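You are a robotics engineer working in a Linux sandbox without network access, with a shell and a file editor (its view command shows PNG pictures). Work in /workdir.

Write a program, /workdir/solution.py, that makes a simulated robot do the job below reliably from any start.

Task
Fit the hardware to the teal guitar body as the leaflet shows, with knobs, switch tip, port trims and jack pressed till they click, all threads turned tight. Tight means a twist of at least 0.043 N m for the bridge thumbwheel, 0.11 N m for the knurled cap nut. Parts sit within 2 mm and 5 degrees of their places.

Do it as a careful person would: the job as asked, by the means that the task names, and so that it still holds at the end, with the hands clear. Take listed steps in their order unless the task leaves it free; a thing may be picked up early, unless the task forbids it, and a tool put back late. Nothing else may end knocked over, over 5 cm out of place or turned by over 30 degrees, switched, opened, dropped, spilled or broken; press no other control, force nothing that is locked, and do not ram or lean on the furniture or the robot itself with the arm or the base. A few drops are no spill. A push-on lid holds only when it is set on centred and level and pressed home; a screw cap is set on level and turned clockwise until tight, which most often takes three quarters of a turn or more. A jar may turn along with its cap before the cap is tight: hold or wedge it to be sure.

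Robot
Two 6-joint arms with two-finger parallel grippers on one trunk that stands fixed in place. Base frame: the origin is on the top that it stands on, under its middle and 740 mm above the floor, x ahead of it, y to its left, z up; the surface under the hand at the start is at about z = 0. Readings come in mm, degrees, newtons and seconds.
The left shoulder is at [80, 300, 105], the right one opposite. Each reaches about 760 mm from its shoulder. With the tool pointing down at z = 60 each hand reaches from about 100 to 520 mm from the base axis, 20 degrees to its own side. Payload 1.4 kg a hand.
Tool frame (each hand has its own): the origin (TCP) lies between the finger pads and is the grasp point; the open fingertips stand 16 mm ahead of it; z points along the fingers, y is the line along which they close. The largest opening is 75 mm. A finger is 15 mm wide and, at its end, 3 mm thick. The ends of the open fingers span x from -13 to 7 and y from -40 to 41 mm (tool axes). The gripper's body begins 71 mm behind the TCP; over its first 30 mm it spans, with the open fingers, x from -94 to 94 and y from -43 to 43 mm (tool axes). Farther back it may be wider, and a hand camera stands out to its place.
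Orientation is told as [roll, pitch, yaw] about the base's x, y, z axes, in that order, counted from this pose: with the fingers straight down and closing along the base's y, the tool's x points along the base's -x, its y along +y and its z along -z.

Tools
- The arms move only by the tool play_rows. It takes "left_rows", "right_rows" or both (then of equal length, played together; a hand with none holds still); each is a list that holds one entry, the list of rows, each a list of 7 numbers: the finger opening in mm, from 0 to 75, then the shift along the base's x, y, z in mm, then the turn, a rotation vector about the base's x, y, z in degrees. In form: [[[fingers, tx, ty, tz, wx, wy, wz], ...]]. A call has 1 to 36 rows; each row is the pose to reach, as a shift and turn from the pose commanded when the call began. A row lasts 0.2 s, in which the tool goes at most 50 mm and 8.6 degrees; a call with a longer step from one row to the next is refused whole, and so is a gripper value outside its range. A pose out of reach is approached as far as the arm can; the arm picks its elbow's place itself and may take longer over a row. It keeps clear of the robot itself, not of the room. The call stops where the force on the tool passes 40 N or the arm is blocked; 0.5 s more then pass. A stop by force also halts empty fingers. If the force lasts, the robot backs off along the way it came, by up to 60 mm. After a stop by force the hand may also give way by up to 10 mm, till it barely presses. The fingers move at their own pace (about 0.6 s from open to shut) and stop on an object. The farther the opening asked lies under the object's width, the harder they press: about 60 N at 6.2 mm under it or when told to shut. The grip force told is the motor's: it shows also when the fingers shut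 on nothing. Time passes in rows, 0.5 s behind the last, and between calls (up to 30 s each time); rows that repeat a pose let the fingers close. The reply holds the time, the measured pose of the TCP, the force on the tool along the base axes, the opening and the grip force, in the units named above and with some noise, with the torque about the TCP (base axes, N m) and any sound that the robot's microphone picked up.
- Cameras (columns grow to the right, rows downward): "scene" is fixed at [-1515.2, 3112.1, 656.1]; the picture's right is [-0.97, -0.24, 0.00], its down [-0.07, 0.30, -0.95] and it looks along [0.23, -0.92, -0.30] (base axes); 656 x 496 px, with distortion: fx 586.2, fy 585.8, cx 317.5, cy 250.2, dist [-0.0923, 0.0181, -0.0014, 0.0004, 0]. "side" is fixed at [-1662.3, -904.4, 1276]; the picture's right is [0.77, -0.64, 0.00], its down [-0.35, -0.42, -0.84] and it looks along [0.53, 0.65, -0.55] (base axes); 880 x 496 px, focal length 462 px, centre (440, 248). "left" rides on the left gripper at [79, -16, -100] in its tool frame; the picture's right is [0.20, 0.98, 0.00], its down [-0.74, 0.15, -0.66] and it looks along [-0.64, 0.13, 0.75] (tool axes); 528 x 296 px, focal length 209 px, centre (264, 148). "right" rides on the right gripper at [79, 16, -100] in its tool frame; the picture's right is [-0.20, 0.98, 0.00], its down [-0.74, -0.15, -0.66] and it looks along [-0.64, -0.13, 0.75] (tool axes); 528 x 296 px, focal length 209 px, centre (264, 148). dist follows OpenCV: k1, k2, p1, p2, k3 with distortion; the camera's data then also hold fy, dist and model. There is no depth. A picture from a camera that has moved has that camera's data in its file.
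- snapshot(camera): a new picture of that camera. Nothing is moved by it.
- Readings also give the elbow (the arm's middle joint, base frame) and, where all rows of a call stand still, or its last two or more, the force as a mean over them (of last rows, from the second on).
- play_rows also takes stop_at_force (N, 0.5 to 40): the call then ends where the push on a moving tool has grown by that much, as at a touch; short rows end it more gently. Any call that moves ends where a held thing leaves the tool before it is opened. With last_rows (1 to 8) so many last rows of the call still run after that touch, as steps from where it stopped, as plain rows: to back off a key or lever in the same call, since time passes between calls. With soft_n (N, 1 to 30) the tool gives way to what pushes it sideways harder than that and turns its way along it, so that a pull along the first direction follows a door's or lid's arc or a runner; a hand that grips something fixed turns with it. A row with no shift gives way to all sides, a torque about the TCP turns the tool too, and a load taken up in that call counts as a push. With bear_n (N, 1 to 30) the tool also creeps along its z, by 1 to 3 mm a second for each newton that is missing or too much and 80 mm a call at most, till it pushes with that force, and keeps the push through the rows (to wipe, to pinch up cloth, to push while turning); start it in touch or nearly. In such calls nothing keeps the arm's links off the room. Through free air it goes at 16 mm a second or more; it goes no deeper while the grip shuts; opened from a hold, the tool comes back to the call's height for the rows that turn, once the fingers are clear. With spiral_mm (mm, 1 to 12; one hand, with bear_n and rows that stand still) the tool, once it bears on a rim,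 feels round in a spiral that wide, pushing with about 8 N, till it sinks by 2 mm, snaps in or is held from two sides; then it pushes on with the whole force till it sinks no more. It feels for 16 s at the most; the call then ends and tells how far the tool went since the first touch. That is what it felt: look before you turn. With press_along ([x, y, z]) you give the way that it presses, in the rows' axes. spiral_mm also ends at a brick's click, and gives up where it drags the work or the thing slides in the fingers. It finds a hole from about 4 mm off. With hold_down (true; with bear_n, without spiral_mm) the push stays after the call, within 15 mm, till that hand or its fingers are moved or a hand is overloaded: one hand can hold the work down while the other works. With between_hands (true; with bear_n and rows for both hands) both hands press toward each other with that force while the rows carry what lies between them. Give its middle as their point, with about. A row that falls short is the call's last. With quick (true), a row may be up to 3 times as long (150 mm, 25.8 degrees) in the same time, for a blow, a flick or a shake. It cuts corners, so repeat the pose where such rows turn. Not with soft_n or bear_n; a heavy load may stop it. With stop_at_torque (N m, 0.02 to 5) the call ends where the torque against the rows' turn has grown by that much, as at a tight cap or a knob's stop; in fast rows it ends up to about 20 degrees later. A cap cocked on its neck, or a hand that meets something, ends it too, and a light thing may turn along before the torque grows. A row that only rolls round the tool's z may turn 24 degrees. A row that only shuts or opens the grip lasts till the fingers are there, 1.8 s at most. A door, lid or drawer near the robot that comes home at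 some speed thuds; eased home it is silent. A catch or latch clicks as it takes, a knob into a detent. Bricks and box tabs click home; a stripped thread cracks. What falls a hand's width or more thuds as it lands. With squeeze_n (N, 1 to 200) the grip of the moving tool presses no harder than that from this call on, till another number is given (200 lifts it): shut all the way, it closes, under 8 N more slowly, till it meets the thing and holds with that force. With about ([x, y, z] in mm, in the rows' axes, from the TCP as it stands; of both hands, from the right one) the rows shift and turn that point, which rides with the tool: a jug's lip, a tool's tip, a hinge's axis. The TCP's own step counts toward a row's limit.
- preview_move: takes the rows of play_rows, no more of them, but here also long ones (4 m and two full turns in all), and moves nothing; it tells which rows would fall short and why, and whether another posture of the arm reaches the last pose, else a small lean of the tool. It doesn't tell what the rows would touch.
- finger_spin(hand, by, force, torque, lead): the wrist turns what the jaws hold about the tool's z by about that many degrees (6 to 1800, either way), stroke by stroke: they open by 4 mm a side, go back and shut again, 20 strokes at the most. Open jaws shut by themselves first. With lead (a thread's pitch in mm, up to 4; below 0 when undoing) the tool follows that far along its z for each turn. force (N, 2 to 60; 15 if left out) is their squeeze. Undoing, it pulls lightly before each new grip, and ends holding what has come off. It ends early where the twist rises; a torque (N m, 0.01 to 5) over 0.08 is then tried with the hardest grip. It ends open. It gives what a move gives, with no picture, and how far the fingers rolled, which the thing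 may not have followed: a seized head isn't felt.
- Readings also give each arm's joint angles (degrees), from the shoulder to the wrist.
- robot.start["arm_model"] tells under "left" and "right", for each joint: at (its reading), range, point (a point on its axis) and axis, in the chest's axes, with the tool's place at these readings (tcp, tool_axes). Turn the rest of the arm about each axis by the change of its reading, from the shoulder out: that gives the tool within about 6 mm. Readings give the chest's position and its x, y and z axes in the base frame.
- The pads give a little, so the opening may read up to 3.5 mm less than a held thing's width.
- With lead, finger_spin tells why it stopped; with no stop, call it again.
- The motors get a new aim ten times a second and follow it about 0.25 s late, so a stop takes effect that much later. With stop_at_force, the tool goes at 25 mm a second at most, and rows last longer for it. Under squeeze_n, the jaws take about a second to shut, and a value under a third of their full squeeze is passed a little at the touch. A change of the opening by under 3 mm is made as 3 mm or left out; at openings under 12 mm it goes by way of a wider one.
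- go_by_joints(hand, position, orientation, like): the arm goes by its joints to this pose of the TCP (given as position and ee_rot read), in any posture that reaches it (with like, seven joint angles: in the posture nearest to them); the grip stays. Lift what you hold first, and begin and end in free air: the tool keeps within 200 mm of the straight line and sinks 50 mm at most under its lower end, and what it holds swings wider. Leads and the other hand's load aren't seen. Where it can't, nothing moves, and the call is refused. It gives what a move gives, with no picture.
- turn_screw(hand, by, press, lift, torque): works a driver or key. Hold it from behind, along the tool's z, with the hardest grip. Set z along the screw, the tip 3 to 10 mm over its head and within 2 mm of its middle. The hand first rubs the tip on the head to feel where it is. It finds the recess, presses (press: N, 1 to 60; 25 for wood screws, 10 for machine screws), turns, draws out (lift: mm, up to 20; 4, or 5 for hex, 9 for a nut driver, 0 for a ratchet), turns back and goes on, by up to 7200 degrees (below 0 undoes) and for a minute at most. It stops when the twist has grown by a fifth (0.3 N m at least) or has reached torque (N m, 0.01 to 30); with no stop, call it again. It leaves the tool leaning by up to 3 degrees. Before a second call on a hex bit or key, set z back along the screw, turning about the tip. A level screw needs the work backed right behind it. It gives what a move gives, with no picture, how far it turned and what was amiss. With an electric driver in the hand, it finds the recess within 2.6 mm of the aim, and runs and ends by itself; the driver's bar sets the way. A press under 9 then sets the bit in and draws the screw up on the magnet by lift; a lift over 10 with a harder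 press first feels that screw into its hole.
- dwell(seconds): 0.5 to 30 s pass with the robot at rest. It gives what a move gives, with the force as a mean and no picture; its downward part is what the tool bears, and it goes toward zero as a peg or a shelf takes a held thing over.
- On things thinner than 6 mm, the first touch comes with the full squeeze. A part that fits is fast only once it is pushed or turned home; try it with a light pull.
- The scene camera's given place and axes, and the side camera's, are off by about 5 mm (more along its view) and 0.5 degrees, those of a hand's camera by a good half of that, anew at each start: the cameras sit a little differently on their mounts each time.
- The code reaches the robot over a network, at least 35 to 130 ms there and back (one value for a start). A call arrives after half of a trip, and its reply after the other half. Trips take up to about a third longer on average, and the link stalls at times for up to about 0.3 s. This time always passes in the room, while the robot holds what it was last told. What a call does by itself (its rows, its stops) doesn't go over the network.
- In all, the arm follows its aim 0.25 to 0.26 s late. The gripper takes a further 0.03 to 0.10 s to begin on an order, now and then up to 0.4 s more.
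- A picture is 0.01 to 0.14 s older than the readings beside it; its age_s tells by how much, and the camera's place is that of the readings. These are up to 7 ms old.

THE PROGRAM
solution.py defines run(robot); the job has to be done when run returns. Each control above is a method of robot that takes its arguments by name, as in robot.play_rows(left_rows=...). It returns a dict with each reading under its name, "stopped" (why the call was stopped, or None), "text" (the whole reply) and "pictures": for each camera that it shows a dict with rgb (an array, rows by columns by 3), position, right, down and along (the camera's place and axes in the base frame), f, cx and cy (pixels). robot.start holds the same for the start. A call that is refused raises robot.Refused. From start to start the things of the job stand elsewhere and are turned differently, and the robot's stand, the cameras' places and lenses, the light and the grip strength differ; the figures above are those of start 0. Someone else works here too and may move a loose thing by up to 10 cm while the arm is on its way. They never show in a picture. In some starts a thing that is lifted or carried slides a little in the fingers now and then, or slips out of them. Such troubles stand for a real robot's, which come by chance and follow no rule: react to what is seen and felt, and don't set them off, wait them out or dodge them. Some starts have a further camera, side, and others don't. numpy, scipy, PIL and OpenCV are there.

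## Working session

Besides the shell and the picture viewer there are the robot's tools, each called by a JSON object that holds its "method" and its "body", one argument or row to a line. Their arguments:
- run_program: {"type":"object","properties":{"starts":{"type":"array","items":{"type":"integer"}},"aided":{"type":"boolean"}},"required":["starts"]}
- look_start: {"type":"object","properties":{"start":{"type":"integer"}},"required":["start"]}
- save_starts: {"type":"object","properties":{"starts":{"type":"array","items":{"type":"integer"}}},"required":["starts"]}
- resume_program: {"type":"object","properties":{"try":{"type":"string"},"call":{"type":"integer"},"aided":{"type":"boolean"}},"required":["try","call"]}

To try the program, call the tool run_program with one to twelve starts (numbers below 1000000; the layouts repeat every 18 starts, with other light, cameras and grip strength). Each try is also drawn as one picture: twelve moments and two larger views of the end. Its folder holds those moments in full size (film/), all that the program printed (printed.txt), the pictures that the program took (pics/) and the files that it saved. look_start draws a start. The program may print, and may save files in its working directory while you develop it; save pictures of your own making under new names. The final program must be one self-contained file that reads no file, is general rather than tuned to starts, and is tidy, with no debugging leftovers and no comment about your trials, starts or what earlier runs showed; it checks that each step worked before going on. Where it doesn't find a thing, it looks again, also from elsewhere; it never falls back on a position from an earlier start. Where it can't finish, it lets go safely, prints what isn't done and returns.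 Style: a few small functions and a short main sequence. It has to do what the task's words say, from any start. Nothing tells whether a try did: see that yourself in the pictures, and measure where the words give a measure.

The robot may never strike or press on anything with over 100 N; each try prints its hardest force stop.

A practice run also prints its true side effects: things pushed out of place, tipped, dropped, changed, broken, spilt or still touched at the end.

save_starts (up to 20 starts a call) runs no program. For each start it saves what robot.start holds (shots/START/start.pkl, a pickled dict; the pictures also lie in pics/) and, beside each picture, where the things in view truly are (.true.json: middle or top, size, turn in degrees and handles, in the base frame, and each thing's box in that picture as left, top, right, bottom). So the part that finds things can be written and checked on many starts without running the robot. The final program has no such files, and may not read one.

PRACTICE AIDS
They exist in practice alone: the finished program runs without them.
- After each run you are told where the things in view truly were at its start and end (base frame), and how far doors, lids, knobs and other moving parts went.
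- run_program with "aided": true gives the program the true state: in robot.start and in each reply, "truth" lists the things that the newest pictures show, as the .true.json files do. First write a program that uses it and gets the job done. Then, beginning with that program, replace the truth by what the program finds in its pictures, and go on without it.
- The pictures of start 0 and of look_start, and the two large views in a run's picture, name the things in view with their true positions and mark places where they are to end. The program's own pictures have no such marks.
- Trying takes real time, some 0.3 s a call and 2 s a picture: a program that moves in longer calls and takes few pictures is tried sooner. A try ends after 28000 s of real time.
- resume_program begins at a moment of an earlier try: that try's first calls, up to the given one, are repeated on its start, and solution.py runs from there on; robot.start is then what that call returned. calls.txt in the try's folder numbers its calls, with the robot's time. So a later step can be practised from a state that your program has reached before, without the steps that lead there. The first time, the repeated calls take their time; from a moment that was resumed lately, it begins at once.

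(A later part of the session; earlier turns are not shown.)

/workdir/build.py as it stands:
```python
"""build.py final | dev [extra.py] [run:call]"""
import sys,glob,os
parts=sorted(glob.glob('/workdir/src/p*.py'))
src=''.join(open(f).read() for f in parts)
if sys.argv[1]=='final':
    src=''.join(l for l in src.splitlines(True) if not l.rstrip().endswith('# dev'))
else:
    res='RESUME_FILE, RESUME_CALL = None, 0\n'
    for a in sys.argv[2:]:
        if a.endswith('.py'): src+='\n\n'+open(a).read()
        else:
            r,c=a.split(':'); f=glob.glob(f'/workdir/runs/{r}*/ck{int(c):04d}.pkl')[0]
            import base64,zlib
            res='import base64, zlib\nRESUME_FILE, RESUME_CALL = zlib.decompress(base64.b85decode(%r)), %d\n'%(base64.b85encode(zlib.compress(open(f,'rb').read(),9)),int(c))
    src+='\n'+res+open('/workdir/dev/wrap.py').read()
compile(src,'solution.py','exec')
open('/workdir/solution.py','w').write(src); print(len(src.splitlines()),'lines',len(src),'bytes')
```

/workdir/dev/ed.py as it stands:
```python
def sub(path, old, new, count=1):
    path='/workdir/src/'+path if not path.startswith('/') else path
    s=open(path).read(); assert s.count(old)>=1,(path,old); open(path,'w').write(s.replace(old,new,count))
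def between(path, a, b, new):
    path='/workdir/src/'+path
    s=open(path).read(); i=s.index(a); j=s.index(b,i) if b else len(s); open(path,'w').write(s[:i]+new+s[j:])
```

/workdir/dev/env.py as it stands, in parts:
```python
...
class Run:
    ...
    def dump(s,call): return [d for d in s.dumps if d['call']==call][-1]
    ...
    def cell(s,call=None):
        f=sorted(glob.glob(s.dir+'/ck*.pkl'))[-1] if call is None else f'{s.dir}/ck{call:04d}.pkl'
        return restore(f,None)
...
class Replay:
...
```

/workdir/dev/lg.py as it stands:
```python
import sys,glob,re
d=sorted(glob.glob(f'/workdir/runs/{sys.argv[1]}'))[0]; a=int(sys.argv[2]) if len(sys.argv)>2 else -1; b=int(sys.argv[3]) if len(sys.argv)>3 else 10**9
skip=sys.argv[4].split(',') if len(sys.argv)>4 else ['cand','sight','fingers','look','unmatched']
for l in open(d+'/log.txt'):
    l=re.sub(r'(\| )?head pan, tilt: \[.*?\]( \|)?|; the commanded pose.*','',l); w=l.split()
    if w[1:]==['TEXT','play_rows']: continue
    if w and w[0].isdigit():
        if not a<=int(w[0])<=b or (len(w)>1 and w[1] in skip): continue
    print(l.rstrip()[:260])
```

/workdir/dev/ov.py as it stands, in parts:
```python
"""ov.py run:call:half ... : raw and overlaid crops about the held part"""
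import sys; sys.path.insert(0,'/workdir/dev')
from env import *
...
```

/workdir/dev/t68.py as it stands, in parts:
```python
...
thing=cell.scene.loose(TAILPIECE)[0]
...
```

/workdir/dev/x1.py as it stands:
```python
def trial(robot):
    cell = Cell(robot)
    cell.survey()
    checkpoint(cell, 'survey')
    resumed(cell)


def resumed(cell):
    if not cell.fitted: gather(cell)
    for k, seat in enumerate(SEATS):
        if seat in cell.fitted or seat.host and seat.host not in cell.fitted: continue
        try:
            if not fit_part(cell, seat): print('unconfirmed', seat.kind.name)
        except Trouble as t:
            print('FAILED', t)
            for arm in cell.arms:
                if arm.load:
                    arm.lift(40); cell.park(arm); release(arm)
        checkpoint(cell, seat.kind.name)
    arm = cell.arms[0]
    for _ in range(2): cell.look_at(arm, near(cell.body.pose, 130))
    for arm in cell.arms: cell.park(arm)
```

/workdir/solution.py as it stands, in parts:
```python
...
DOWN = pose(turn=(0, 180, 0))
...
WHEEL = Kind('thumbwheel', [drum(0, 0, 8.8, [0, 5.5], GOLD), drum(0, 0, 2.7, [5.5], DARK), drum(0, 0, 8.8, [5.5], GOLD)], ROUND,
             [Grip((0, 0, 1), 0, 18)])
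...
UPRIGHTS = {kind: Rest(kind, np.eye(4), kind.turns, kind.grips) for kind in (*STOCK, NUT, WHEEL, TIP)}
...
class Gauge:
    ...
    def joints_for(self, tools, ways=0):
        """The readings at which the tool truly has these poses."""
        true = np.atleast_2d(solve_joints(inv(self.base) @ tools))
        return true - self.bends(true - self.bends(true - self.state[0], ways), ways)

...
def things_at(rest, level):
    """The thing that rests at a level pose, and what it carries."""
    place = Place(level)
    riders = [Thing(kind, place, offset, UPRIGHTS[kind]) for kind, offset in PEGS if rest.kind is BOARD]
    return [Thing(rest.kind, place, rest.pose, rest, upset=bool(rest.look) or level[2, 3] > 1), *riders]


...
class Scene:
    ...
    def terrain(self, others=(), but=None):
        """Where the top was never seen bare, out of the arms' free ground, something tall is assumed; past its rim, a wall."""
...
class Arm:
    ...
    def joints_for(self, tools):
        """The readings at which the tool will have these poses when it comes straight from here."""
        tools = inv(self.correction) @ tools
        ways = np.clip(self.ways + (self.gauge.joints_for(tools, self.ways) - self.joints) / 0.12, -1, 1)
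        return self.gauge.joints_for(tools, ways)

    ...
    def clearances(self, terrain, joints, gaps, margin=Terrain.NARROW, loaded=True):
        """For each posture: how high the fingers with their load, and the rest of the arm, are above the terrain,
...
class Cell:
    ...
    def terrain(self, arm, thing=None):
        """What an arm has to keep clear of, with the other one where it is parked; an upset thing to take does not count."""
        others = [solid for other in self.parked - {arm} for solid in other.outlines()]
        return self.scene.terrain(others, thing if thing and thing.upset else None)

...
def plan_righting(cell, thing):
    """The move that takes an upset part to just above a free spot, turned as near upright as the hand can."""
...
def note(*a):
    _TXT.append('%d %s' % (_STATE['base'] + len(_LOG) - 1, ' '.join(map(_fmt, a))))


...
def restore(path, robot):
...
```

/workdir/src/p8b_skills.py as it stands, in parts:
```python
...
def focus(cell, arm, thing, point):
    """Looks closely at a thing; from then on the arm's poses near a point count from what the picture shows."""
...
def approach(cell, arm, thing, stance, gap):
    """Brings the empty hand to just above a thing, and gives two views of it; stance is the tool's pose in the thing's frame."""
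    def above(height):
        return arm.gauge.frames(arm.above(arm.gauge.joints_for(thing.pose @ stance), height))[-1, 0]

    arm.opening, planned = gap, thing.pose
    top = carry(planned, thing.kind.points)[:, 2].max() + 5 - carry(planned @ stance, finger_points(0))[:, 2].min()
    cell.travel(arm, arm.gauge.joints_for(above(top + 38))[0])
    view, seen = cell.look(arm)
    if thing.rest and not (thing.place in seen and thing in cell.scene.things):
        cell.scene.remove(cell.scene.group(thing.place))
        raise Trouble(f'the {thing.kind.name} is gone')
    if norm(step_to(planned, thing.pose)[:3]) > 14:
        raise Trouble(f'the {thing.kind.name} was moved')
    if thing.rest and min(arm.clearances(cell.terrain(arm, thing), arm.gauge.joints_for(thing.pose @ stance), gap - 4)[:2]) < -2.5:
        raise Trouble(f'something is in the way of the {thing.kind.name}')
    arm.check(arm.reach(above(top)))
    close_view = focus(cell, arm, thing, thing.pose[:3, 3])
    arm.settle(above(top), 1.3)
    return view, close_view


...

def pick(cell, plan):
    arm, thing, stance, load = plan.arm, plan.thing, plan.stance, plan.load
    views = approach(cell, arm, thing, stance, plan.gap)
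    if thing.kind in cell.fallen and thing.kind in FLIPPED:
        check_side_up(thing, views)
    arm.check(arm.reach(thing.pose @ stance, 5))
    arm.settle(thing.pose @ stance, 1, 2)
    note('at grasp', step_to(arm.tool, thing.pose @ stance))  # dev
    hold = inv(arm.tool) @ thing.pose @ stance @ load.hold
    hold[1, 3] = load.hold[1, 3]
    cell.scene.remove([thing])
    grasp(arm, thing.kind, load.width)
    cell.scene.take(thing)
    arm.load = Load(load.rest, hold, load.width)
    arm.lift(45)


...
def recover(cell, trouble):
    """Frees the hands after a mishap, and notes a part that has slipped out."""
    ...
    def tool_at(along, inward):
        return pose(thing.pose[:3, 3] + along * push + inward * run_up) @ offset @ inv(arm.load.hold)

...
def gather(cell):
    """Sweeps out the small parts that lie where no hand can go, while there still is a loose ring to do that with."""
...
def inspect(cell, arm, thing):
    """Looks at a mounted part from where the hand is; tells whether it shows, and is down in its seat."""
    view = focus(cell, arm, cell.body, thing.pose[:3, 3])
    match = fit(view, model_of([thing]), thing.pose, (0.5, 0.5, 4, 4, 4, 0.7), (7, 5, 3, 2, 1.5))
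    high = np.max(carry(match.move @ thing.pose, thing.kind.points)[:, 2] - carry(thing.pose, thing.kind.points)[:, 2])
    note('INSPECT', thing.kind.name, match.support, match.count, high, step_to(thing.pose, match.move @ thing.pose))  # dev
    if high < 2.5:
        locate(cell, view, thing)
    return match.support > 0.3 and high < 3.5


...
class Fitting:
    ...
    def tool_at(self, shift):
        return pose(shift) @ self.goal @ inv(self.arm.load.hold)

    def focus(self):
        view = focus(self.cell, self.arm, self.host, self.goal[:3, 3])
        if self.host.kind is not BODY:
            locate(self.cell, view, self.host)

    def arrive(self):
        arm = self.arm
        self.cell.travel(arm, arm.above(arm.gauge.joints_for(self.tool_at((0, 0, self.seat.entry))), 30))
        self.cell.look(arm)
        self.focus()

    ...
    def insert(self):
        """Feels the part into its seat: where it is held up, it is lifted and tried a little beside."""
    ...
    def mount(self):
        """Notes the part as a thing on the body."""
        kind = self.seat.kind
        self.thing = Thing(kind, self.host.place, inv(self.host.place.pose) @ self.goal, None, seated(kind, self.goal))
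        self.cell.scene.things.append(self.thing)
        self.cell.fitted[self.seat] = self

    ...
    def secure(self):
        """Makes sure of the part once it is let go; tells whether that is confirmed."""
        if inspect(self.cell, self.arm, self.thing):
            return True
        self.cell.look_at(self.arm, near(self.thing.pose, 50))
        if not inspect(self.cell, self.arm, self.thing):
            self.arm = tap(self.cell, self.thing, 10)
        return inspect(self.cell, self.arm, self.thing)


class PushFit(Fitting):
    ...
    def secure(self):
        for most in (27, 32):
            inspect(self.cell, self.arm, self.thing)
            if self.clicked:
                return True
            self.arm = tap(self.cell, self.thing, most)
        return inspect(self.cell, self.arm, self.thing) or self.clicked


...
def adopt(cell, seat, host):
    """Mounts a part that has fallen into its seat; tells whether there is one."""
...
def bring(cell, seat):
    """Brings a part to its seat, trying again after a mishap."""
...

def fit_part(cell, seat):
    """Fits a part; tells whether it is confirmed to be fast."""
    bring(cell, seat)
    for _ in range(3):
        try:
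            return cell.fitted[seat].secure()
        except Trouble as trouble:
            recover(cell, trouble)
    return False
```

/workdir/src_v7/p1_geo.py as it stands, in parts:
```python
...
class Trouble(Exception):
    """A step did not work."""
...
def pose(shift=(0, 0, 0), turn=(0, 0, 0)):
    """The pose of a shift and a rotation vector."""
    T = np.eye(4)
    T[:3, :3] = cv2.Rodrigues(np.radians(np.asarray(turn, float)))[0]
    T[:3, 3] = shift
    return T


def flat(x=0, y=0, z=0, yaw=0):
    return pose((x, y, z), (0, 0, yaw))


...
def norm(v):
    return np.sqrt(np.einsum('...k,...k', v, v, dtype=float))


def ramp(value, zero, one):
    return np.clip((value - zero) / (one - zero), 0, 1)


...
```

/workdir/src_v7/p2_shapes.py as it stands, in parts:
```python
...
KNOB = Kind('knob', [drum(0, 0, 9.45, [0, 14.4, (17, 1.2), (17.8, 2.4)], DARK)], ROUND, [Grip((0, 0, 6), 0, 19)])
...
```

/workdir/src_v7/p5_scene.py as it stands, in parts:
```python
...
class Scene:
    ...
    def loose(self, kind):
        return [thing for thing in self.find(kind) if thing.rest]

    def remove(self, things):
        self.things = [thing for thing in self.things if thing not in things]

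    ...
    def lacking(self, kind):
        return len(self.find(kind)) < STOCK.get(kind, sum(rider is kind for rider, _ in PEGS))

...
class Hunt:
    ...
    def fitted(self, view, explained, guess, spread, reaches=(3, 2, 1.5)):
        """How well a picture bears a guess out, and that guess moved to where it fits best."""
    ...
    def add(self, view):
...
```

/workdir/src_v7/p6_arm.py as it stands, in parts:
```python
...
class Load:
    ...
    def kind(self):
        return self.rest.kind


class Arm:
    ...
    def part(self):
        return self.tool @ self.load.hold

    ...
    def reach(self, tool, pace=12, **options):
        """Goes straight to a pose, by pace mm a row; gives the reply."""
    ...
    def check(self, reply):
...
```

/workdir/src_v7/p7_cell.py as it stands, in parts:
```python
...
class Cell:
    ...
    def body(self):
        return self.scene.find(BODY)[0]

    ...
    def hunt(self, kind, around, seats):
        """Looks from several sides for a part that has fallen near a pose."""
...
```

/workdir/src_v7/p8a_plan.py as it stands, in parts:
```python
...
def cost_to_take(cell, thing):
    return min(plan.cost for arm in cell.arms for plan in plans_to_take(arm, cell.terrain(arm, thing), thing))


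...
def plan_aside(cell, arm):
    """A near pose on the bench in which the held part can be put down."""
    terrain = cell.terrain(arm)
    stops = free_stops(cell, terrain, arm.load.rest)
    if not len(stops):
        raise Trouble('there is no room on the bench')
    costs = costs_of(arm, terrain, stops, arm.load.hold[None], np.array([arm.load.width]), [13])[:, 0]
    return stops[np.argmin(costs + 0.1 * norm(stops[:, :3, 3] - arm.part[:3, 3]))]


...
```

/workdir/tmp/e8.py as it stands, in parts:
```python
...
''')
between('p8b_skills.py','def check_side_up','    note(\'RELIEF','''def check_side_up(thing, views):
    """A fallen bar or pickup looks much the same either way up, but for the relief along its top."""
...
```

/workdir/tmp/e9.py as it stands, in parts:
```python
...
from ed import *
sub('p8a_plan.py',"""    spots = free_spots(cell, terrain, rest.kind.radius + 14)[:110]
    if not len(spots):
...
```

View /workdir/tmp/v.png

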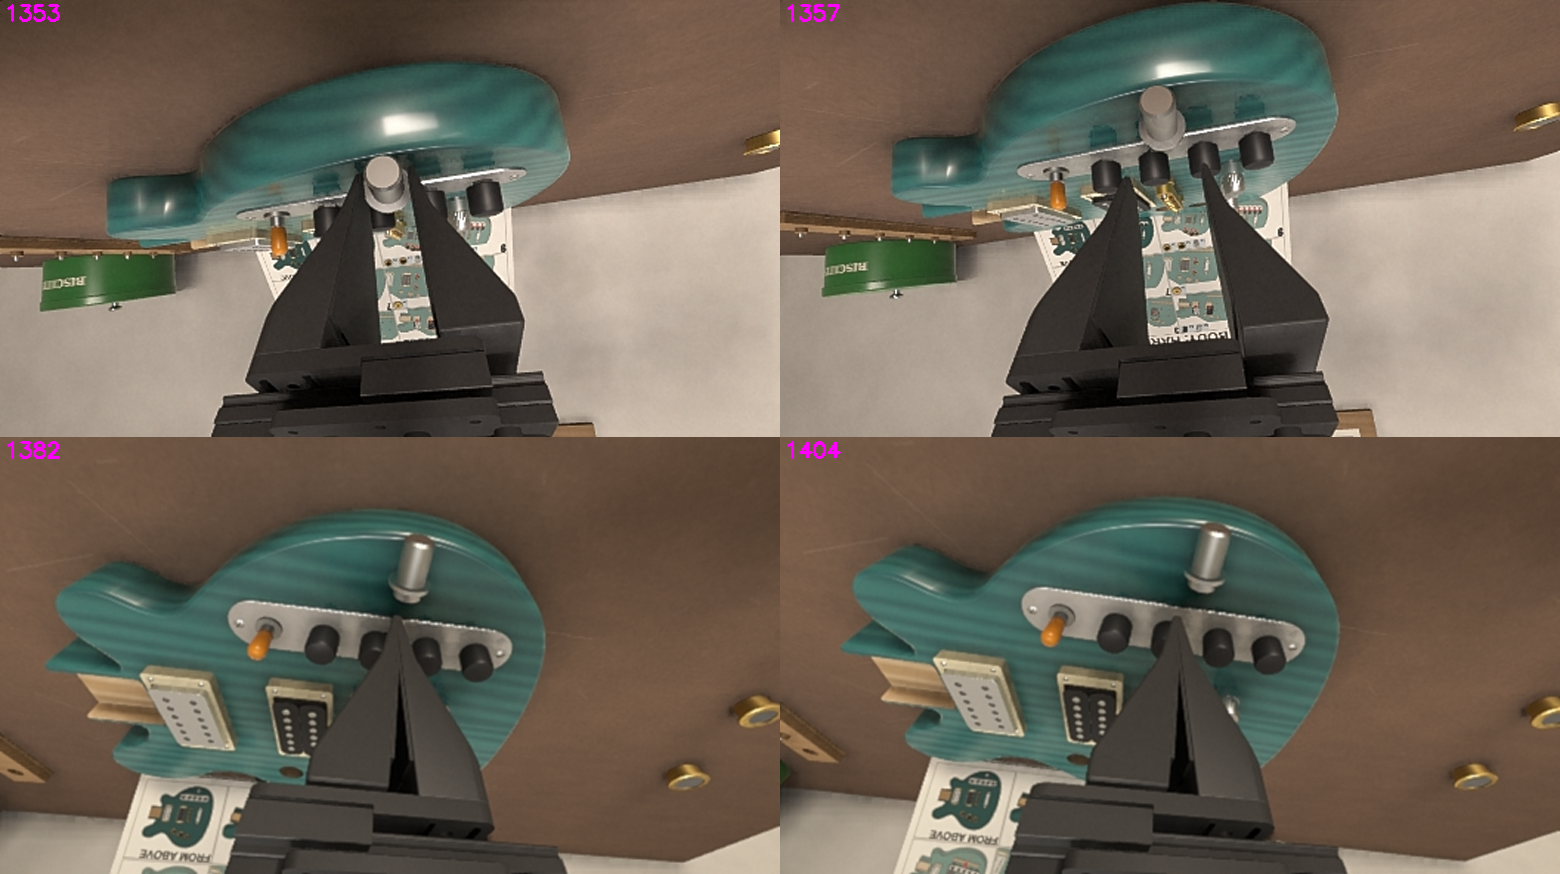

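```bash
cd /workdir; for d in runs/029_start* runs/026_start*; do echo "$d $(tail -1 $d/log.txt) first $(stat -c %y $d/pics/001* 2>/dev/null| head -1| cut -c12-19) last $(stat -c %y $d/log.txt | cut -c12-19)"; done; python3 dev/lg.py 029_start113 1440 1541 push,line,load,cand,sight,fingers,unmatched,locate,island,look,focus,new,gone | cut -c1-130 | tail -36; python3 dev/st.py 026 insp | cut -c1-330 | tail -6
```

```text
runs/029_start102 1922 END real 5075 cpu 144 first  last 16:32:33
runs/029_start103 1604 END real 5159 cpu 127 first  last 16:28:30
runs/029_start104 1565 END real 4531 cpu 131 first  last 16:23:29
runs/029_start105 2269 END real 6151 cpu 175 first  last 16:45:01
runs/029_start106 1381 END real 4488 cpu 112 first  last 16:19:47
runs/029_start107 1772 END real 5278 cpu 138 first  last 16:32:57
runs/029_start108 1516 END real 4862 cpu 237 first  last 16:25:52
runs/029_start109 1935 END real 5363 cpu 149 first  last 16:31:59
runs/029_start110 1591 END real 4837 cpu 115 first  last 16:25:45
runs/029_start111 1413 END real 4408 cpu 116 first  last 16:21:29
runs/029_start112 1595 END real 4589 cpu 158 first  last 16:24:04
runs/029_start113 2455 END real 7336 cpu 258 first  last 17:04:51
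runs/026_start55 1572 END real 3974 cpu 138 first  last 11:23:04
runs/026_start56 1578 END real 3871 cpu 128 first  last 11:21:23
runs/026_start57 1814 END real 4564 cpu 155 first  last 11:32:57
runs/026_start58 1621 END real 4148 cpu 129 first  last 11:26:45
runs/026_start59 1741 END real 4058 cpu 186 first  last 11:25:14
runs/026_start60 1380 END real 3541 cpu 113 first  last 11:16:31
runs/026_start61 1531 END real 3927 cpu 200 first  last 11:23:47
runs/026_start62 1450 END real 3682 cpu 137 first  last 11:19:31
runs/026_start63 1671 END real 3996 cpu 143 first  last 11:24:50
runs/026_start64 1381 END real 3797 cpu 120 first  last 11:20:50
runs/026_start65 1430 END real 3614 cpu 117 first  last 11:18:31
runs/026_start90 1480 END real 3890 cpu 136 first  last 11:21:42
1440 TRY switch tip 6 [0.29 0.71] [0.35 -0.22 7.41 0.37 -0.14 0.14] 9.09 [0.10 3.50 3.80]
1447 TRY switch tip 7 [0.39 1.06] [0.64 0.91 7.28 0.19 -0.05 0.10] 9.09 [-1.00 -3.50 3.40]
1458 TRY switch tip 8 [0.04 0.93] [-0.12 0.66 7.23 -0.26 -0.09 -0.27] 9.09 [1.40 1.90 6.40]
1469 TRY switch tip 9 [-0.46 -0.74] [-0.40 -0.53 7.29 0.53 0.08 0.05] 9.09 [-0.10 -0.40 3.40]
1479 TRY switch tip 10 [-0.33 -1.11] [-0.28 -2.51 -2.23 -0.22 0.12 -0.02] 9.09 [1.10 2.70 4.70]
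1481 press 7 -1.08 [-0.03 -0.46] [-1.80 -2.70 6.00] 0
1482 press 12 -2.20 [-0.16 -0.80] [-2.10 -3.50 9.80] 0
1483 press 17 -3.36 [-1.11 -1.35] [0.90 -0.60 17.1] 0
1484 press 22 -5.21 [-1.67 -2.36] [-0.60 -2.00 20.5] 0
1485 press 22 -6.35 [-1.76 -3.56] [-0.40 -2.80 22.0] 0
1487 PRESSED -2.19 False
1490 INSPECT switch tip 0.13 41 -0.03 [-0.05 0.03 -0.16 -0.39 -1.54 -0.00]
1490 TAP switch tip left 0.03
1509 press 7 -2.40 [1.21 1.94] [-1.00 0.10 -0.10] 0
1510 press 7 -3.67 [1.11 2.27] [2.00 -0.40 6.60] 0
1511 press 12 -4.58 [0.93 2.68] [0.10 0.90 12.4] 0
1512 press 17 -5.07 [0.52 2.58] [1.30 0.10 19.3] 0
1513 press 22 -5.37 [0.57 2.68] [0.60 1.10 23.0] 0
1514 press 27 -6.75 [-0.12 3.13] [0.40 0.90 23.8] 0
1517 INSPECT switch tip 0.00 32 0.00 [0.00 0.00 -0.00 -0.00 -0.00 0.00]
1517 TAP switch tip left 0.03
1530 press 7 -1.92 [0.42 1.19] [1.50 0.30 4.10] 0
1531 press 7 -2.37 [0.23 1.21] [-0.20 1.70 9.40] 0
1532 press 12 -2.72 [0.34 1.48] [0.70 0.90 12.3] 0
1533 press 17 -3.16 [0.36 1.62] [-0.40 1.20 19.7] 0
1534 press 22 -3.73 [0.18 1.68] [-1.80 2.00 20.8] 0
1535 press 27 -4.78 [-0.75 1.93] [0.70 1.10 24.2] 0
1536 press 32 -6.67 [-1.74 2.04] [0.10 1.90 25.7] 0
1537 press 32 -7.17 [-1.85 2.16] [-1.40 2.90 27.3] 0
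1540 INSPECT switch tip 0.03 33 2.29 [0.02 0.06 2.28 -0.16 0.04 0.00]
1540 PRINT unconfirmed switch tip
1540 CHECKPOINT switch tip real 5425 cpu 186
1540 PLAN knob left 0.02 True 0.00 0.03 [326.7 631.9 0.04] 32 0.00 0.03
control panel    0.67/0.5 0.81/0.5 0.90/0.6 0.73/0.1 0.81/-0.0 0.70/0.8 0.65/3.9(s61:995) 0.60/5.2(s61:998) 0.61/0.5 0.89/0.5 0.74/-0.3 0.75/-0.0 0.14/1.1(s65:881) 0.16/13.3(s65:884) 0.70/0.5 0.70/0.2
switch tip       0.87/1.3 0.64/0.2 0.91/0.5 0.98/0.1 0.96/-0.1 0.82/-0.1 0.83/-1.0 0.90/-1.1 0.82/-3.9 0.78/1.1 0.81/-2.1 0.91/1.8
knob             0.98/2.2(s55:1094) 0.83/0.6 0.95/0.8 0.99/0.5 0.97/1.2 0.87/1.6 0.93/0.4 0.87/0.9 0.90/1.0 0.97/1.1 1.00/0.6 0.97/1.1 0.98/2.0(s58:1191) 0.97/1.8 0.99/1.6 1.00/1.6 0.93/1.9 0.87/1.6 0.83/1.4 0.83/1.6 0.92/1.8 1.00/1.8 0.78/1.9 0.85/2.0(s60:1077) 0.93/1.6 0.99/0.8 0.99/2.5(s61:1197) 1.00/0.9 0.93/1.5 0.91/2.0 0.8
jack             0.68/1.3 0.86/0.5 0.68/-0.7 0.88/-0.2 0.73/1.7 0.89/-0.2 0.72/2.2(s58:1406) 0.85/0.4 0.32/0.6 0.90/-0.7 0.28/0.2(s60:1142) 0.81/-0.5 0.64/1.4 0.89/-0.1 0.74/2.4(s62:1238) 0.86/-0.5 0.66/0.9 0.89/-0.1 0.91/1.9 0.92/-0.7 0.65/2.8(s65:1202) 0.85/-0.3 0.69/2.6(s90:1220) 0.83/0.3
large port trim  0.75/-1.0 0.64/-0.8 0.79/2.1(s56:1420) 0.73/-0.2 0.94/1.1 0.88/1.2 0.77/1.4 0.74/2.5(s58:1493) 0.69/1.4 0.87/0.0 0.83/1.8 0.84/-0.3 0.86/0.4 0.85/-0.2 0.78/0.9 0.76/-0.2 0.75/0.0 0.85/0.2 0.84/1.5 0.81/1.7 0.86/1.5 0.75/-1.5 0.85/0.4 0.71/-0.1
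small port trim  0.86/1.7 0.70/2.0 0.88/1.4 0.87/-0.6 0.87/0.3 0.75/1.6 0.75/-0.6 0.78/0.1 0.79/0.9 0.78/0.6 0.77/0.6 0.90/-0.6 0.86/0.6 0.80/0.1 0.83/0.4 0.81/-1.3 0.88/0.8 0.93/-0.5 0.92/0.7 0.93/-0.3 0.62/1.4 0.84/-0.2 0.75/1.7 0.67/-1.8 0.79/0.3 0.84/0.4 0.86/1.2 0.89/-0.6 0.91/1.7 0.90/-0.7 0.94/1.6 0.85/-1.3 0.83/1.0 0.67/
```

```bash
cd /workdir; python3 - <<'EOF'
import glob,re,collections,numpy as np
nums=lambda s:[float(x) for x in re.findall(r'-?\d+\.?\d*',s)]
fin=collections.defaultdict(list); ins=collections.defaultdict(list)
for d in sorted(glob.glob('runs/026_start*')+glob.glob('runs/028_start*')+glob.glob('runs/029_start*')):
    last=None; prev=None
    for l in open(d+'/log.txt'):
        m=re.match(r'(\d+) TRY ([a-z ]+?) (-?\d.*)',l)
        if m: v=nums(m[3]); last=(m[2],v[3:6],m[1])
        m=re.match(r'(\d+) WIGGLE (.*)',l)
        if m and last: last=(last[0],nums(m[2])[3:6],m[1])
        m=re.match(r'(\d+) INSPECT ([a-z ]+?) (-?\d.*)',l)
        if m:
            v=nums(m[3])
            if last and last[0]==m[2]:
                fin[m[2]].append((np.hypot(*last[1][:2]),d[5:8]+d[-3:],last[2])); last=None
            ins[m[2]].append((v[0],v[2],d[5:8]+d[-3:],m[1]))
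for k in fin:
    a=sorted(fin[k]); print('%-16s'%k,'med %.1f'%a[len(a)//2][0],' '.join('%.1f(%s:%s)'%x for x in a[-4:]))
for k in ins:
    a=sorted(ins[k]); print('%-16s'%k,len(a),' '.join('%.2f/%.1f(%s:%s)'%x for x in a if x[0]<0.55)[:300])
EOF
```

```text
black pickup     med 0.5 0.7(029104:131) 0.8(029110:154) 0.9(029113:138) 1.3(029107:131)
silver pickup    med 0.7 1.1(026t55:193) 1.1(029103:164) 1.8(029107:194) 2.2(026t63:211)
pickup ring      med 0.6 1.0(026t63:248) 1.1(029104:261) 1.3(026t61:329) 1.4(026t64:248)
tailpiece        med 0.7 1.3(029112:345) 1.8(026t58:346) 2.2(026t55:449) 3.1(029104:486)
cap nut          med 0.4 1.0(026t56:553) 1.0(029113:414) 1.8(029112:438) 2.4(029105:558)
thumbwheel       med 0.3 0.7(026t56:814) 0.8(026t61:810) 0.9(029104:960) 1.0(026t56:704)
bridge           med 0.5 0.8(026t56:914) 0.8(028t78:699) 1.0(026t61:906) 1.4(026t63:869)
control panel    med 1.1 1.5(026t57:913) 1.5(026t63:942) 1.6(026t58:1078) 2.2(026t61:991)
switch tip       med 0.6 1.4(029112:1098) 1.5(026t59:1299) 1.6(026t58:1132) 2.5(029113:1479)
knob             med 0.3 0.9(026t65:1085) 1.0(029105:1074) 2.1(029105:1527) 2.5(029105:1292)
jack             med 0.8 1.4(026t58:1402) 1.5(026t63:1287) 2.3(029105:1812) 2.7(029110:1353)
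large port trim  med 0.4 0.8(026t61:1359) 0.9(026t56:1416) 1.1(028t74:806) 1.6(029109:1485)
small port trim  med 0.4 0.9(026t60:1273) 1.0(026t55:1539) 1.1(029108:1483) 1.1(026t63:1640)
black pickup     27 
silver pickup    26 
pickup ring      53 0.43/-0.3(026t61:333) 0.48/0.0(029113:294)
tailpiece        28 0.44/1.8(029111:327) 0.49/2.5(028t77:628) 0.52/2.2(029113:364) 0.54/0.7(028t74:390)
cap nut          48 
thumbwheel       47 
bridge           27 0.54/0.4(026t64:795)
control panel    31 0.14/1.1(026t65:881) 0.16/13.3(026t65:884)
switch tip       26 0.00/0.0(029113:1517) 0.03/2.3(029113:1540) 0.13/-0.0(029113:1490)
knob             96 
jack             53 0.11/1.0(029105:1816) 0.22/2.0(029110:1357) 0.28/0.2(026t60:1142) 0.29/1.4(029112:1383) 0.32/0.6(026t59:1533) 0.34/0.4(029113:2237) 0.35/4.1(029110:1382) 0.36/3.1(029110:1404)
large port trim  54 
small port trim  108 
```

```bash
cd /workdir; cat > /tmp/e.py <<'EOF'
import sys; sys.path.insert(0,'/workdir/dev')
from ed import *
f='p8b_skills.py'
sub(f,"""    pick(cell, plan)
    if plan.direct:
        fitting = seat.fitting(cell, plan.arm, seat, host, flat(z=-seat.release) @ inv(host.pose) @ plan.target)
        fitting.arrive()
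""","""    offset = flat(z=-seat.release) @ inv(host.pose) @ plan.target   # before new looks refine the host's pose
    pick(cell, plan)
    if plan.direct:
        fitting = seat.fitting(cell, plan.arm, seat, host, offset)
        fitting.arrive()
""")
sub(f,"""        focus(cell, arm, thing, thing.pose[:3, 3])
        arm.check(arm.reach(flat(z=height) @ tool_at(0, 0)))
""","""        with suppress(Trouble):   # the ring may hide the thing
            focus(cell, arm, thing, thing.pose[:3, 3])
        arm.check(arm.reach(flat(z=height) @ tool_at(0, 0)))
""")
sub(f,"return match.support > 0.3 and high < 3.5","return match.support > 0.42 and high < 3.5")
sub(f,"""        return inspect(self.cell, self.arm, self.thing) or self.clicked
""","""        inspect(self.cell, self.arm, self.thing)
        return self.clicked
""")
between(f,"def fit_part(cell, seat):",None,'''def make_fast(cell, fitting):
    for _ in range(3):
        try:
            return fitting.secure()
        except Trouble as trouble:
            recover(cell, trouble)
    return False


def strayed(cell, fitting):
    """Tells whether a part that was taken for mounted turns up outside its seat; it then counts as loose again."""
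    seat = fitting.seat
    cell.scene.remove([fitting.thing])
    cell.hunt(seat.kind, fitting.goal, [inv(cell.body.pose) @ fitting.goal])
    if cell.scene.lacking(seat.kind):
        fitting.mount()
        return False
    del cell.fitted[seat]
    cell.fallen.add(seat.kind)
    return not adopt(cell, seat, fitting.host)


def fit_part(cell, seat):
    """Fits a part; tells whether it is confirmed to be fast."""
    for _ in range(3):
        bring(cell, seat)
        if make_fast(cell, cell.fitted[seat]):
            return True
        if not strayed(cell, cell.fitted[seat]):
            return False
    raise Trouble(f'the {seat.kind.name} does not stay in its seat')
''')
sub('p8a_plan.py',"return stops[np.argmin(costs + 0.1 * norm(stops[:, :3, 3] - arm.part[:3, 3]))]",
 "return stops[np.argmin(costs + 0.1 * norm(stops[:, :3, 3] - arm.part[:3, 3]) + 60 * ramp(stops[:, 0, 3], 220, 120))]")
EOF
python3 /tmp/e.py; python3 dev/lg.py 029_start112 345 392 push,line,load,cand,sight,fingers,unmatched,locate,look,focus,judged | cut -c1-130 | head -30; grep -n "peg board" runs/029_start112/log.txt | awk '$1+0<2000' | cut -c1-120 | head -20;  python3 dev/lg.py 029_start112 990 1012 cand,sight,fingers,unmatched | cut -c1-130 | head -30
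```

```text
345 WIGGLE 3 8.73 0.65 [-0.65 -1.12 0.65 -0.37 -0.02 -0.19]
349 INSPECT tailpiece 0.69 202 1.94 [-0.47 -0.07 1.41 1.97 0.28 -0.29]
349 CHECKPOINT tailpiece real 1173 cpu 51
376 HUNT cap nut 8 0.26 [248.6 315.5 38.0] 0.00 0.00 True
262:80 cand peg board 1 [336.7 -186.3] 0.90 0.61 524 0.40 [-0.23 0.21 -0.33]
263:80 cand peg board 1 [336.7 -186.3] 0.90 0.78 573 0.40 [-0.23 0.21 -0.33]
852:405 cand peg board 1 [337.3 -187.6] 0.95 0.63 509 0.85 [0.03 0.22 -0.32]
853:405 cand peg board 1 [337.3 -187.6] 0.95 0.50 509 0.85 [0.03 0.22 -0.32]
854:405 new peg board [336.3 -186.2] -84.1 0.51
1736:1322 sight peg board 0.76 129 1.06 [-1.11 -0.54 0.77 -0.07 -0.27 -0.10]
1745:1330 sight peg board 0.80 196 2.15 [0.23 1.75 0.17 -0.09 0.03 0.23]
1753:1342 sight peg board 0.76 213 1.83 [-3.09 3.19 1.09 -0.13 -0.36 0.85]
991 load False 0.68 491 [0.01 -0.02 -0.12 -0.16 -0.03 -0.03]
991 focus 0.54 784 [-0.06 -0.10 -0.22 0.06 -0.00 0.02]
991 line [0.52 -0.22 -0.36 0.04 0.12 -0.07]
993 push 3.30 left 8.29 lag -0.78 [0.00 -0.20 -0.70]
994 push 4.08 left 4.75 lag -0.23 [-0.50 -0.10 2.80]
995 push 3.53 left 3.83 lag 2.38 [-1.30 1.20 13.8]
996 push 1.50 left 2.55 lag 2.60 [-3.00 0.80 15.6]
997 push 1.50 left 1.64 lag 3.18 [-2.40 0.70 20.3]
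998 load False 0.72 492 [0.01 -0.04 -0.14 0.04 -0.53 0.72]
998 focus 0.50 771 [-1.34 -0.31 -2.84 0.02 0.68 -0.15]
998 PROBE control panel -1.33 [0.45 -0.57 -0.69] [4.04 0.65 16.7 -0.44 -1.38 -0.46] [-2.40 0.70 20.3]
1002 load True 0.60 493 [0.00 -0.00 0.00 0.00 -0.00 -0.00]
1002 focus 0.42 780 [1.01 -0.71 2.55 -0.13 -0.65 0.13]
1002 line [-1.53 -1.33 2.37 -0.42 -0.38 0.07]
1003 PRINT Mishap: the left hand is held up.
1006 look left [-68.8 2.59 111.6 46.9 2.21 9.61] [0.56 0.12] 0
1006 load True 0.56 493 [0.00 -0.00 0.00 0.00 -0.00 -0.00]
1008 push 3.30 left 9.82 lag -0.88 [0.20 -0.10 0.00]
1009 push 4.18 left 7.52 lag 1.00 [-0.30 -0.30 8.90]
1010 push 2.30 left 7.03 lag 2.81 [-0.80 0.20 13.0]
1012 put down [168.0 0.00 0.00] 0.00 [-0.60 0.40 -0.30]
```

```bash
cd /workdir; cat > dev/x7.py <<'EOF'
def resumed(cell):
    if not cell.fitted:
        gather(cell)
        print([(t.kind.name, t.pose[:2, 3].round(), round(cost_to_take(cell, t))) for t in cell.scene.loose(KNOB)])
        return
    seat = list(cell.fitted)[-1]
    s = strayed(cell, cell.fitted[seat])
    print('strayed', seat.kind.name, s)
    if s: print('confirmed', fit_part(cell, seat))
EOF
python3 build.py dev dev/x7.py 029_start108:84
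```

```text
2558 lines 243157 bytes
```

{"method": "resume_program", "body": {
  "try": "029_start108",
  "call": 84
}}

```text
start 108: the program ran to its end; ended at 273 s after 52 calls; force stops 0; side effects: none; picture: runs/030_start108/film.png
truly, at the start (base frame, mm): open black pickup middle [153.0, -444.0, 12.0], turned 109.0 degrees; covered silver pickup middle [405.0, -410.0, 12.0], turned 73.0 degrees; pickup ring middle [280.0, -615.0, 4.0], turned 174.0 degrees; pickup ring middle [548.0, -402.0, 4.0], turned -38.0 degrees; silver tailpiece middle [409.0, 131.0, 6.0], turned -75.0 degrees; control panel middle [301.0, 213.0, 18.0], turned 19.0 degrees; black knob middle [402.0, 300.0, 9.0], turned -96.0 degrees; knurled cap nut middle [326.0, -493.0, 27.0], turned -88.0 degrees; knurled cap nut middle [366.0, -492.0, 27.0], turned -88.0 degrees; amber switch tip middle [406.0, -491.0, 29.0], turned -88.0 degrees; large port trim middle [432.0, 372.0, 8.0], turned 90.0 degrees; peg board middle [346.0, -493.0, 13.0], turned -88.0 degrees; teal guitar body middle [358.0, -99.0, 29.0], turned -90.0 degrees; hardware leaflet middle [644.0, -100.0, 133.0], turned -90.0 degrees; lid middle [615.0, -650.0, 88.0], turned -90.0 degrees; biscuit tin middle [615.0, -650.0, 43.0], turned -90.0 degrees
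truly, at the end (base frame, mm): open black pickup middle [153.0, -444.0, 12.0], turned 109.0 degrees; covered silver pickup middle [405.0, -410.0, 12.0], turned 73.0 degrees; pickup ring middle [234.0, 470.0, 4.0], turned -60.0 degrees; pickup ring middle [548.0, -402.0, 4.0], turned -38.0 degrees; silver tailpiece middle [409.0, 131.0, 6.0], turned -75.0 degrees; control panel middle [301.0, 213.0, 18.0], turned 19.0 degrees; black knob middle [129.0, 169.0, 9.0], turned -127.0 degrees; large port trim middle [432.0, 372.0, 8.0], turned 90.0 degrees; peg board middle [346.0, -493.0, 13.0], turned -88.0 degrees
[('knob', array([561., 184.]), 17), ('knob', array([408., 299.]), 0), ('knob', array([233., 298.]), 0), ('knob', array([135., 169.]), 14)]
```

```bash
cd /workdir; d=$(ls -d runs/030*); echo $d; python3 dev/lg.py $(basename $d) 0 9999 push,line,load,cand,sight,fingers,unmatched,locate,look,judged | cut -c1-130 | head -40; python3 build.py dev dev/x7.py 029_start109:694
```

```text
runs/030_start108
84 PLAN pickup ring right 205.2 False 0.00 [279.9 -613.7] [132.0 -108.0 0.00]
89 focus 1.00 391 [0.48 -0.21 0.08 0.09 0.02 0.03]
91 at grasp [-0.29 -0.09 0.59 -0.39 -0.10 -0.16]
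92 gripped 45.0 46 [1.00 -1.50 3.90]
102 put down [132.0 -108.0 0.00] 0.00 [0.20 -0.40 1.40]
103 PLAN pickup ring left 201.9 True 20.0 [131.9 -108.2] [13.8 121.7 3.00]
110 focus 0.98 356 [0.95 -0.14 0.36 -0.01 -0.02 0.01]
112 at grasp [0.64 0.47 -0.79 0.26 0.29 0.01]
113 gripped 8.70 10 [1.20 -0.70 1.30]
117 focus 0.03 25 [1.07 -0.32 0.01 0.00 0.00 -0.00]
118 focus 0.99 26 [0.18 -4.73 -0.07 0.01 0.00 -0.04]
120 focus 1.00 43 [0.36 -0.23 -0.05 0.00 0.00 0.04]
121 SWEEP [0.21 0.39 0.22 0.15 0.00 0.13] [79.9 -3.17 -0.00]
135 put down [240.0 468.0 0.00] 0.00 [1.60 -0.70 0.00]
136 PRINT ((knob [561.0 184.0] 17) (knob [408.0 299.0] 0) (knob [233.0 298.0] 0) (knob [135.0 169.0] 14))
136 END real 514 cpu 15
2558 lines 320799 bytes
```

{"method": "resume_program", "body": {
  "try": "029_start109",
  "call": 694
}}

```text
start 109: the program ran to its end; ended at 1248 s after 38 calls; force stops 0; side effects: none; picture: runs/031_start109/film.png
truly, at the start (base frame, mm): open black pickup middle [245.0, -358.0, 12.0], turned 2.0 degrees; covered silver pickup middle [395.0, -387.0, 12.0], turned 159.0 degrees; pickup ring middle [96.0, -457.0, 4.0], turned 33.0 degrees; pickup ring middle [448.0, -609.0, 4.0], turned -15.0 degrees; silver tailpiece middle [427.0, 125.0, 6.0], turned -77.0 degrees; control panel middle [511.0, 212.0, 18.0], turned 9.0 degrees; black knob middle [439.0, 414.0, 9.0], turned -47.0 degrees; black knob middle [552.0, 320.0, 9.0], turned 91.0 degrees; bridge thumbwheel middle [265.0, -505.0, 23.0], turned -90.0 degrees; knurled cap nut middle [345.0, -505.0, 27.0], turned -90.0 degrees; bridge thumbwheel middle [305.0, -505.0, 23.0], turned -90.0 degrees; knurled cap nut middle [385.0, -505.0, 27.0], turned -90.0 degrees;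 amber switch tip middle [425.0, -505.0, 29.0], turned -90.0 degrees; small port trim middle [485.0, 300.0, 8.0], turned 49.0 degrees; small port trim middle [341.0, 230.0, 8.0], turned 87.0 degrees; peg board middle [365.0, -505.0, 13.0], turned -90.0 degrees
truly, at the end (base frame, mm): open black pickup middle [352.0, -89.0, 40.0], turned -91.0 degrees; covered silver pickup middle [351.0, -173.0, 40.0], turned -90.0 degrees; pickup ring middle [351.0, -173.0, 42.0], turned -90.0 degrees; pickup ring middle [352.0, -89.0, 42.0], turned -92.0 degrees; gold bridge middle [142.0, 134.0, 6.0], turned -58.0 degrees; silver tailpiece middle [352.0, 11.0, 47.0], turned -90.0 degrees; control panel middle [511.0, 212.0, 18.0], turned 9.0 degrees; black knob middle [439.0, 414.0, 9.0], turned -47.0 degrees; black knob middle [552.0, 320.0, 9.0], turned 91.0 degrees; black knob middle [229.0, 216.0, 9.0], turned 144.0 degrees; black knob middle [254.0, 295.0, 9.0], turned 123.0 degrees; bridge thumbwheel middle [398.0, -55.0, 41.0], turned -55.0 degrees; knurled cap nut middle [394.0, 11.0, 56.0], turned -92.0 degrees; knurled cap nut middle [310.0, 11.0, 56.0], turned -95.0 degrees; small port trim middle [485.0, 300.0, 8.0], turned 49.0 degrees; large port trim middle [314.0, 173.0, 8.0], turned -172.0 degrees
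strayed thumbwheel True
Traceback (most recent call last):
  File "solution.py", line 2550, in run
    resumed(restore(_STATE['resume'], robot))
    ~~~~~~~^^^^^^^^^^^^^^^^^^^^^^^^^^^^^^^^^^
  File "solution.py", line 2451, in resumed
    if s: print('confirmed', fit_part(cell, seat))
                             ~~~~~~~~^^^^^^^^^^^^
  File "solution.py", line 2398, in fit_part
    bring(cell, seat)
    ~~~~~^^^^^^^^^^^^
  File "solution.py", line 2361, in bring
    raise Trouble(f'the {seat.kind.name} could not be fitted')
<run_path>.Trouble: the thumbwheel could not be fitted
```

```bash
cd /workdir; d=$(ls -d runs/031*); echo $d; python3 dev/lg.py $(basename $d) 0 9999 push,line,load,cand,sight,fingers,unmatched,locate,look,judged,focus,gripped,STROKE | cut -c1-130 | head -40
```

```text
runs/031_start109
700 HUNT thumbwheel 2 0.70 [392.5 -55.4 38.0] 0.00 0.00 True
700 PRINT strayed thumbwheel True
700 PLAN thumbwheel right 44.4 False 21.0 20.0 [392.5 -55.4 38.0] 31 0.00 1.00
702 PRINT Mishap: something is in the way of the thumbwheel.
702 PLAN thumbwheel right 44.4 False 21.0 20.0 [393.0 -55.3 38.0] 31 0.00 1.00
704 PRINT Mishap: something is in the way of the thumbwheel.
704 PLAN thumbwheel right 44.4 False 21.0 20.0 [392.9 -55.2 38.0] 31 0.00 1.00
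706 PRINT Mishap: something is in the way of the thumbwheel.
706 PLAN thumbwheel right 44.4 False 21.0 20.0 [392.8 -55.1 38.0] 31 0.00 1.00
708 PRINT Mishap: something is in the way of the thumbwheel.
708 PLAN thumbwheel right 44.4 False 21.0 20.0 [392.8 -55.2 38.0] 31 0.00 1.00
710 PRINT Mishap: something is in the way of the thumbwheel.
710 PLAN thumbwheel right 44.4 False 21.0 20.0 [392.7 -55.1 38.0] 31 0.00 1.00
712 PRINT Mishap: something is in the way of the thumbwheel.
712 PLAN thumbwheel right 44.4 False 21.0 20.0 [392.8 -55.1 38.1] 31 0.00 1.00
714 PRINT Mishap: something is in the way of the thumbwheel.
714 PLAN thumbwheel right 44.4 False 21.0 20.0 [392.8 -55.2 38.1] 31 0.00 1.00
716 PRINT Mishap: something is in the way of the thumbwheel.
716 PLAN thumbwheel right 44.4 False 21.0 20.0 [392.8 -55.1 38.1] 31 0.00 1.00
718 PRINT Mishap: something is in the way of the thumbwheel.
718 PLAN thumbwheel right 44.4 False 21.0 20.0 [392.8 -55.1 38.1] 31 0.00 1.00
720 PRINT Mishap: something is in the way of the thumbwheel.
720 PLAN thumbwheel right 44.4 False 21.0 20.0 [392.8 -55.1 38.1] 31 0.00 1.00
722 PRINT Mishap: something is in the way of the thumbwheel.
722 PLAN thumbwheel right 44.4 False 21.0 20.0 [392.8 -55.2 38.1] 31 0.00 1.00
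724 PRINT Mishap: something is in the way of the thumbwheel.
724 PLAN thumbwheel right 44.4 False 21.0 20.0 [392.9 -55.1 38.1] 31 0.00 1.00
726 PRINT Mishap: something is in the way of the thumbwheel.
726 PLAN thumbwheel right 44.4 False 21.0 20.0 [392.9 -55.1 38.1] 31 0.00 1.00
728 PRINT Mishap: something is in the way of the thumbwheel.
728 PLAN thumbwheel right 44.4 False 21.0 20.0 [392.9 -55.1 38.1] 31 0.00 1.00
730 PRINT Mishap: something is in the way of the thumbwheel.
730 PLAN thumbwheel right 44.4 False 21.0 20.0 [392.9 -55.2 38.1] 31 0.00 1.00
732 PRINT Mishap: something is in the way of the thumbwheel.
732 Traceback (most recent call last):
  File "solution.py", line 2550, in run
    resumed(restore(_STATE['resume'], robot))
    ~~~~~~~^^^^^^^^^^^^^^^^^^^^^^^^^^^^^^^^^^
  File "solution.py", line 2451, in resumed
    if s: print('confirmed', fit_part(cell, seat))
```

```bash
cd /workdir; cat > /tmp/e.py <<'EOF'
import sys; sys.path.insert(0,'/workdir/dev')
from ed import *
f='p8b_skills.py'
sub(f,"""    if thing.rest and min(arm.clearances(cell.terrain(arm, thing), arm.gauge.joints_for(thing.pose @ stance), gap - 4)[:2]) < -2.5:
        raise""","""    joints = arm.gauge.joints_for(thing.pose @ stance)
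    if thing.rest and min(arm.clearances(cell.terrain(arm, thing), joints, gap - 4)[:2]) < -2.5:
        arm.shunned.append(joints[0])
        raise""")
EOF
python3 /tmp/e.py; python3 build.py final; python3 - <<'EOF'
import ast,re,collections
s=open('/workdir/solution.py').read(); t=ast.parse(s)
words=collections.Counter(re.findall(r'[A-Za-z_]\w*',s))
names=set()
for n in ast.walk(t):
    if isinstance(n,(ast.FunctionDef,ast.ClassDef)): names.add(n.name)
    if isinstance(n,ast.Name) and isinstance(n.ctx,ast.Store): names.add(n.id)
    if isinstance(n,ast.Attribute) and isinstance(n.ctx,ast.Store): names.add(n.attr)
    if isinstance(n,ast.alias): names.add(n.asname or n.name)
    if isinstance(n,ast.arg): names.add(n.arg)
print([n for n in names if words[n]<2])
for f in ast.walk(t):
    if isinstance(f,ast.FunctionDef):
        st={n.id for n in ast.walk(f) if isinstance(n,ast.Name) and isinstance(n.ctx,ast.Store)}|{a.arg for a in f.args.args}
        ld={n.id for n in ast.walk(f) if isinstance(n,ast.Name) and isinstance(n.ctx,ast.Load)}
        if st-ld-{'_','self'}: print(f.name,st-ld-{'_','self'})
print(sorted(len(l) for l in s.splitlines())[-25:], 'note(' in s, 'dump(' in s)
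EOF
head -30 solution.py; python3 - <<'EOF'
import sys; sys.path.insert(0,'/workdir/dev')
from env import *
R=Run('029_start109'); rp=Replay(R,694); cell=restore(R.dir+'/ck0694.pkl',rp)
a=cell.arms[1]; print(a.gauge.joints_for(flat(300,0,100)@DOWN).shape)
f=list(cell.fitted.values())[-1]; cell.scene.remove([f.thing])
th=things_at(UPRIGHTS[WHEEL],flat(392.8,-55.1,38))[0]; cell.scene.things.append(th)
for k in range(4):
    p=plan_righting(cell,th); j=p.arm.gauge.joints_for(th.pose@p.stance)
    c=min(p.arm.clearances(cell.terrain(p.arm,th),j,p.gap-4)[:2]); print(p.arm.name,p.cost,j,c)
    if c>=-2.5: break
    p.arm.shunned.append(j[0])
EOF
```

```text
2406 lines 119010 bytes
['__post_init__']
[126, 126, 126, 126, 126, 127, 127, 127, 127, 128, 128, 128, 129, 129, 129, 130, 131, 131, 132, 132, 133, 133, 135, 139, 140] False False
"""Fits the hardware to the teal guitar body, in the order of the leaflet.

Lengths are in mm, angles in degrees, poses are 4 x 4 matrices. The world frame is the base frame.
Only the hand cameras are used.
"""
import copy
from contextlib import suppress
from dataclasses import dataclass, field, replace
from functools import cache, cached_property
from itertools import product

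import cv2
import numpy as np
from numpy.linalg import inv
from scipy.linalg import block_diag
from scipy.spatial.transform import Rotation


class Trouble(Exception):
    """A step did not work."""


# ------------------------------------------------------------------------------------ poses

def pose(shift=(0, 0, 0), turn=(0, 0, 0)):
    """The pose of a shift and a rotation vector."""
    T = np.eye(4)
    T[:3, :3] = cv2.Rodrigues(np.radians(np.asarray(turn, float)))[0]
    T[:3, 3] = shift
    return T
(1, 6)
right 8.184161539862659 [[41.91 39.18 66.72 71.54 -1.14 49.73]] [-10.98]
right 47.31066367105963 [[35.07 25.83 87.   52.28 16.01 54.58]] [-5.77]
left 77.91044455991869 [[-41.15  33.81  78.23  43.21 -25.06 -44.11]] [-2.31]
```

```bash
cd /workdir; python3 build.py dev dev/x1.py; rm -rf src_v7; cp -r src src_v7
```

```text
2572 lines 127666 bytes
```

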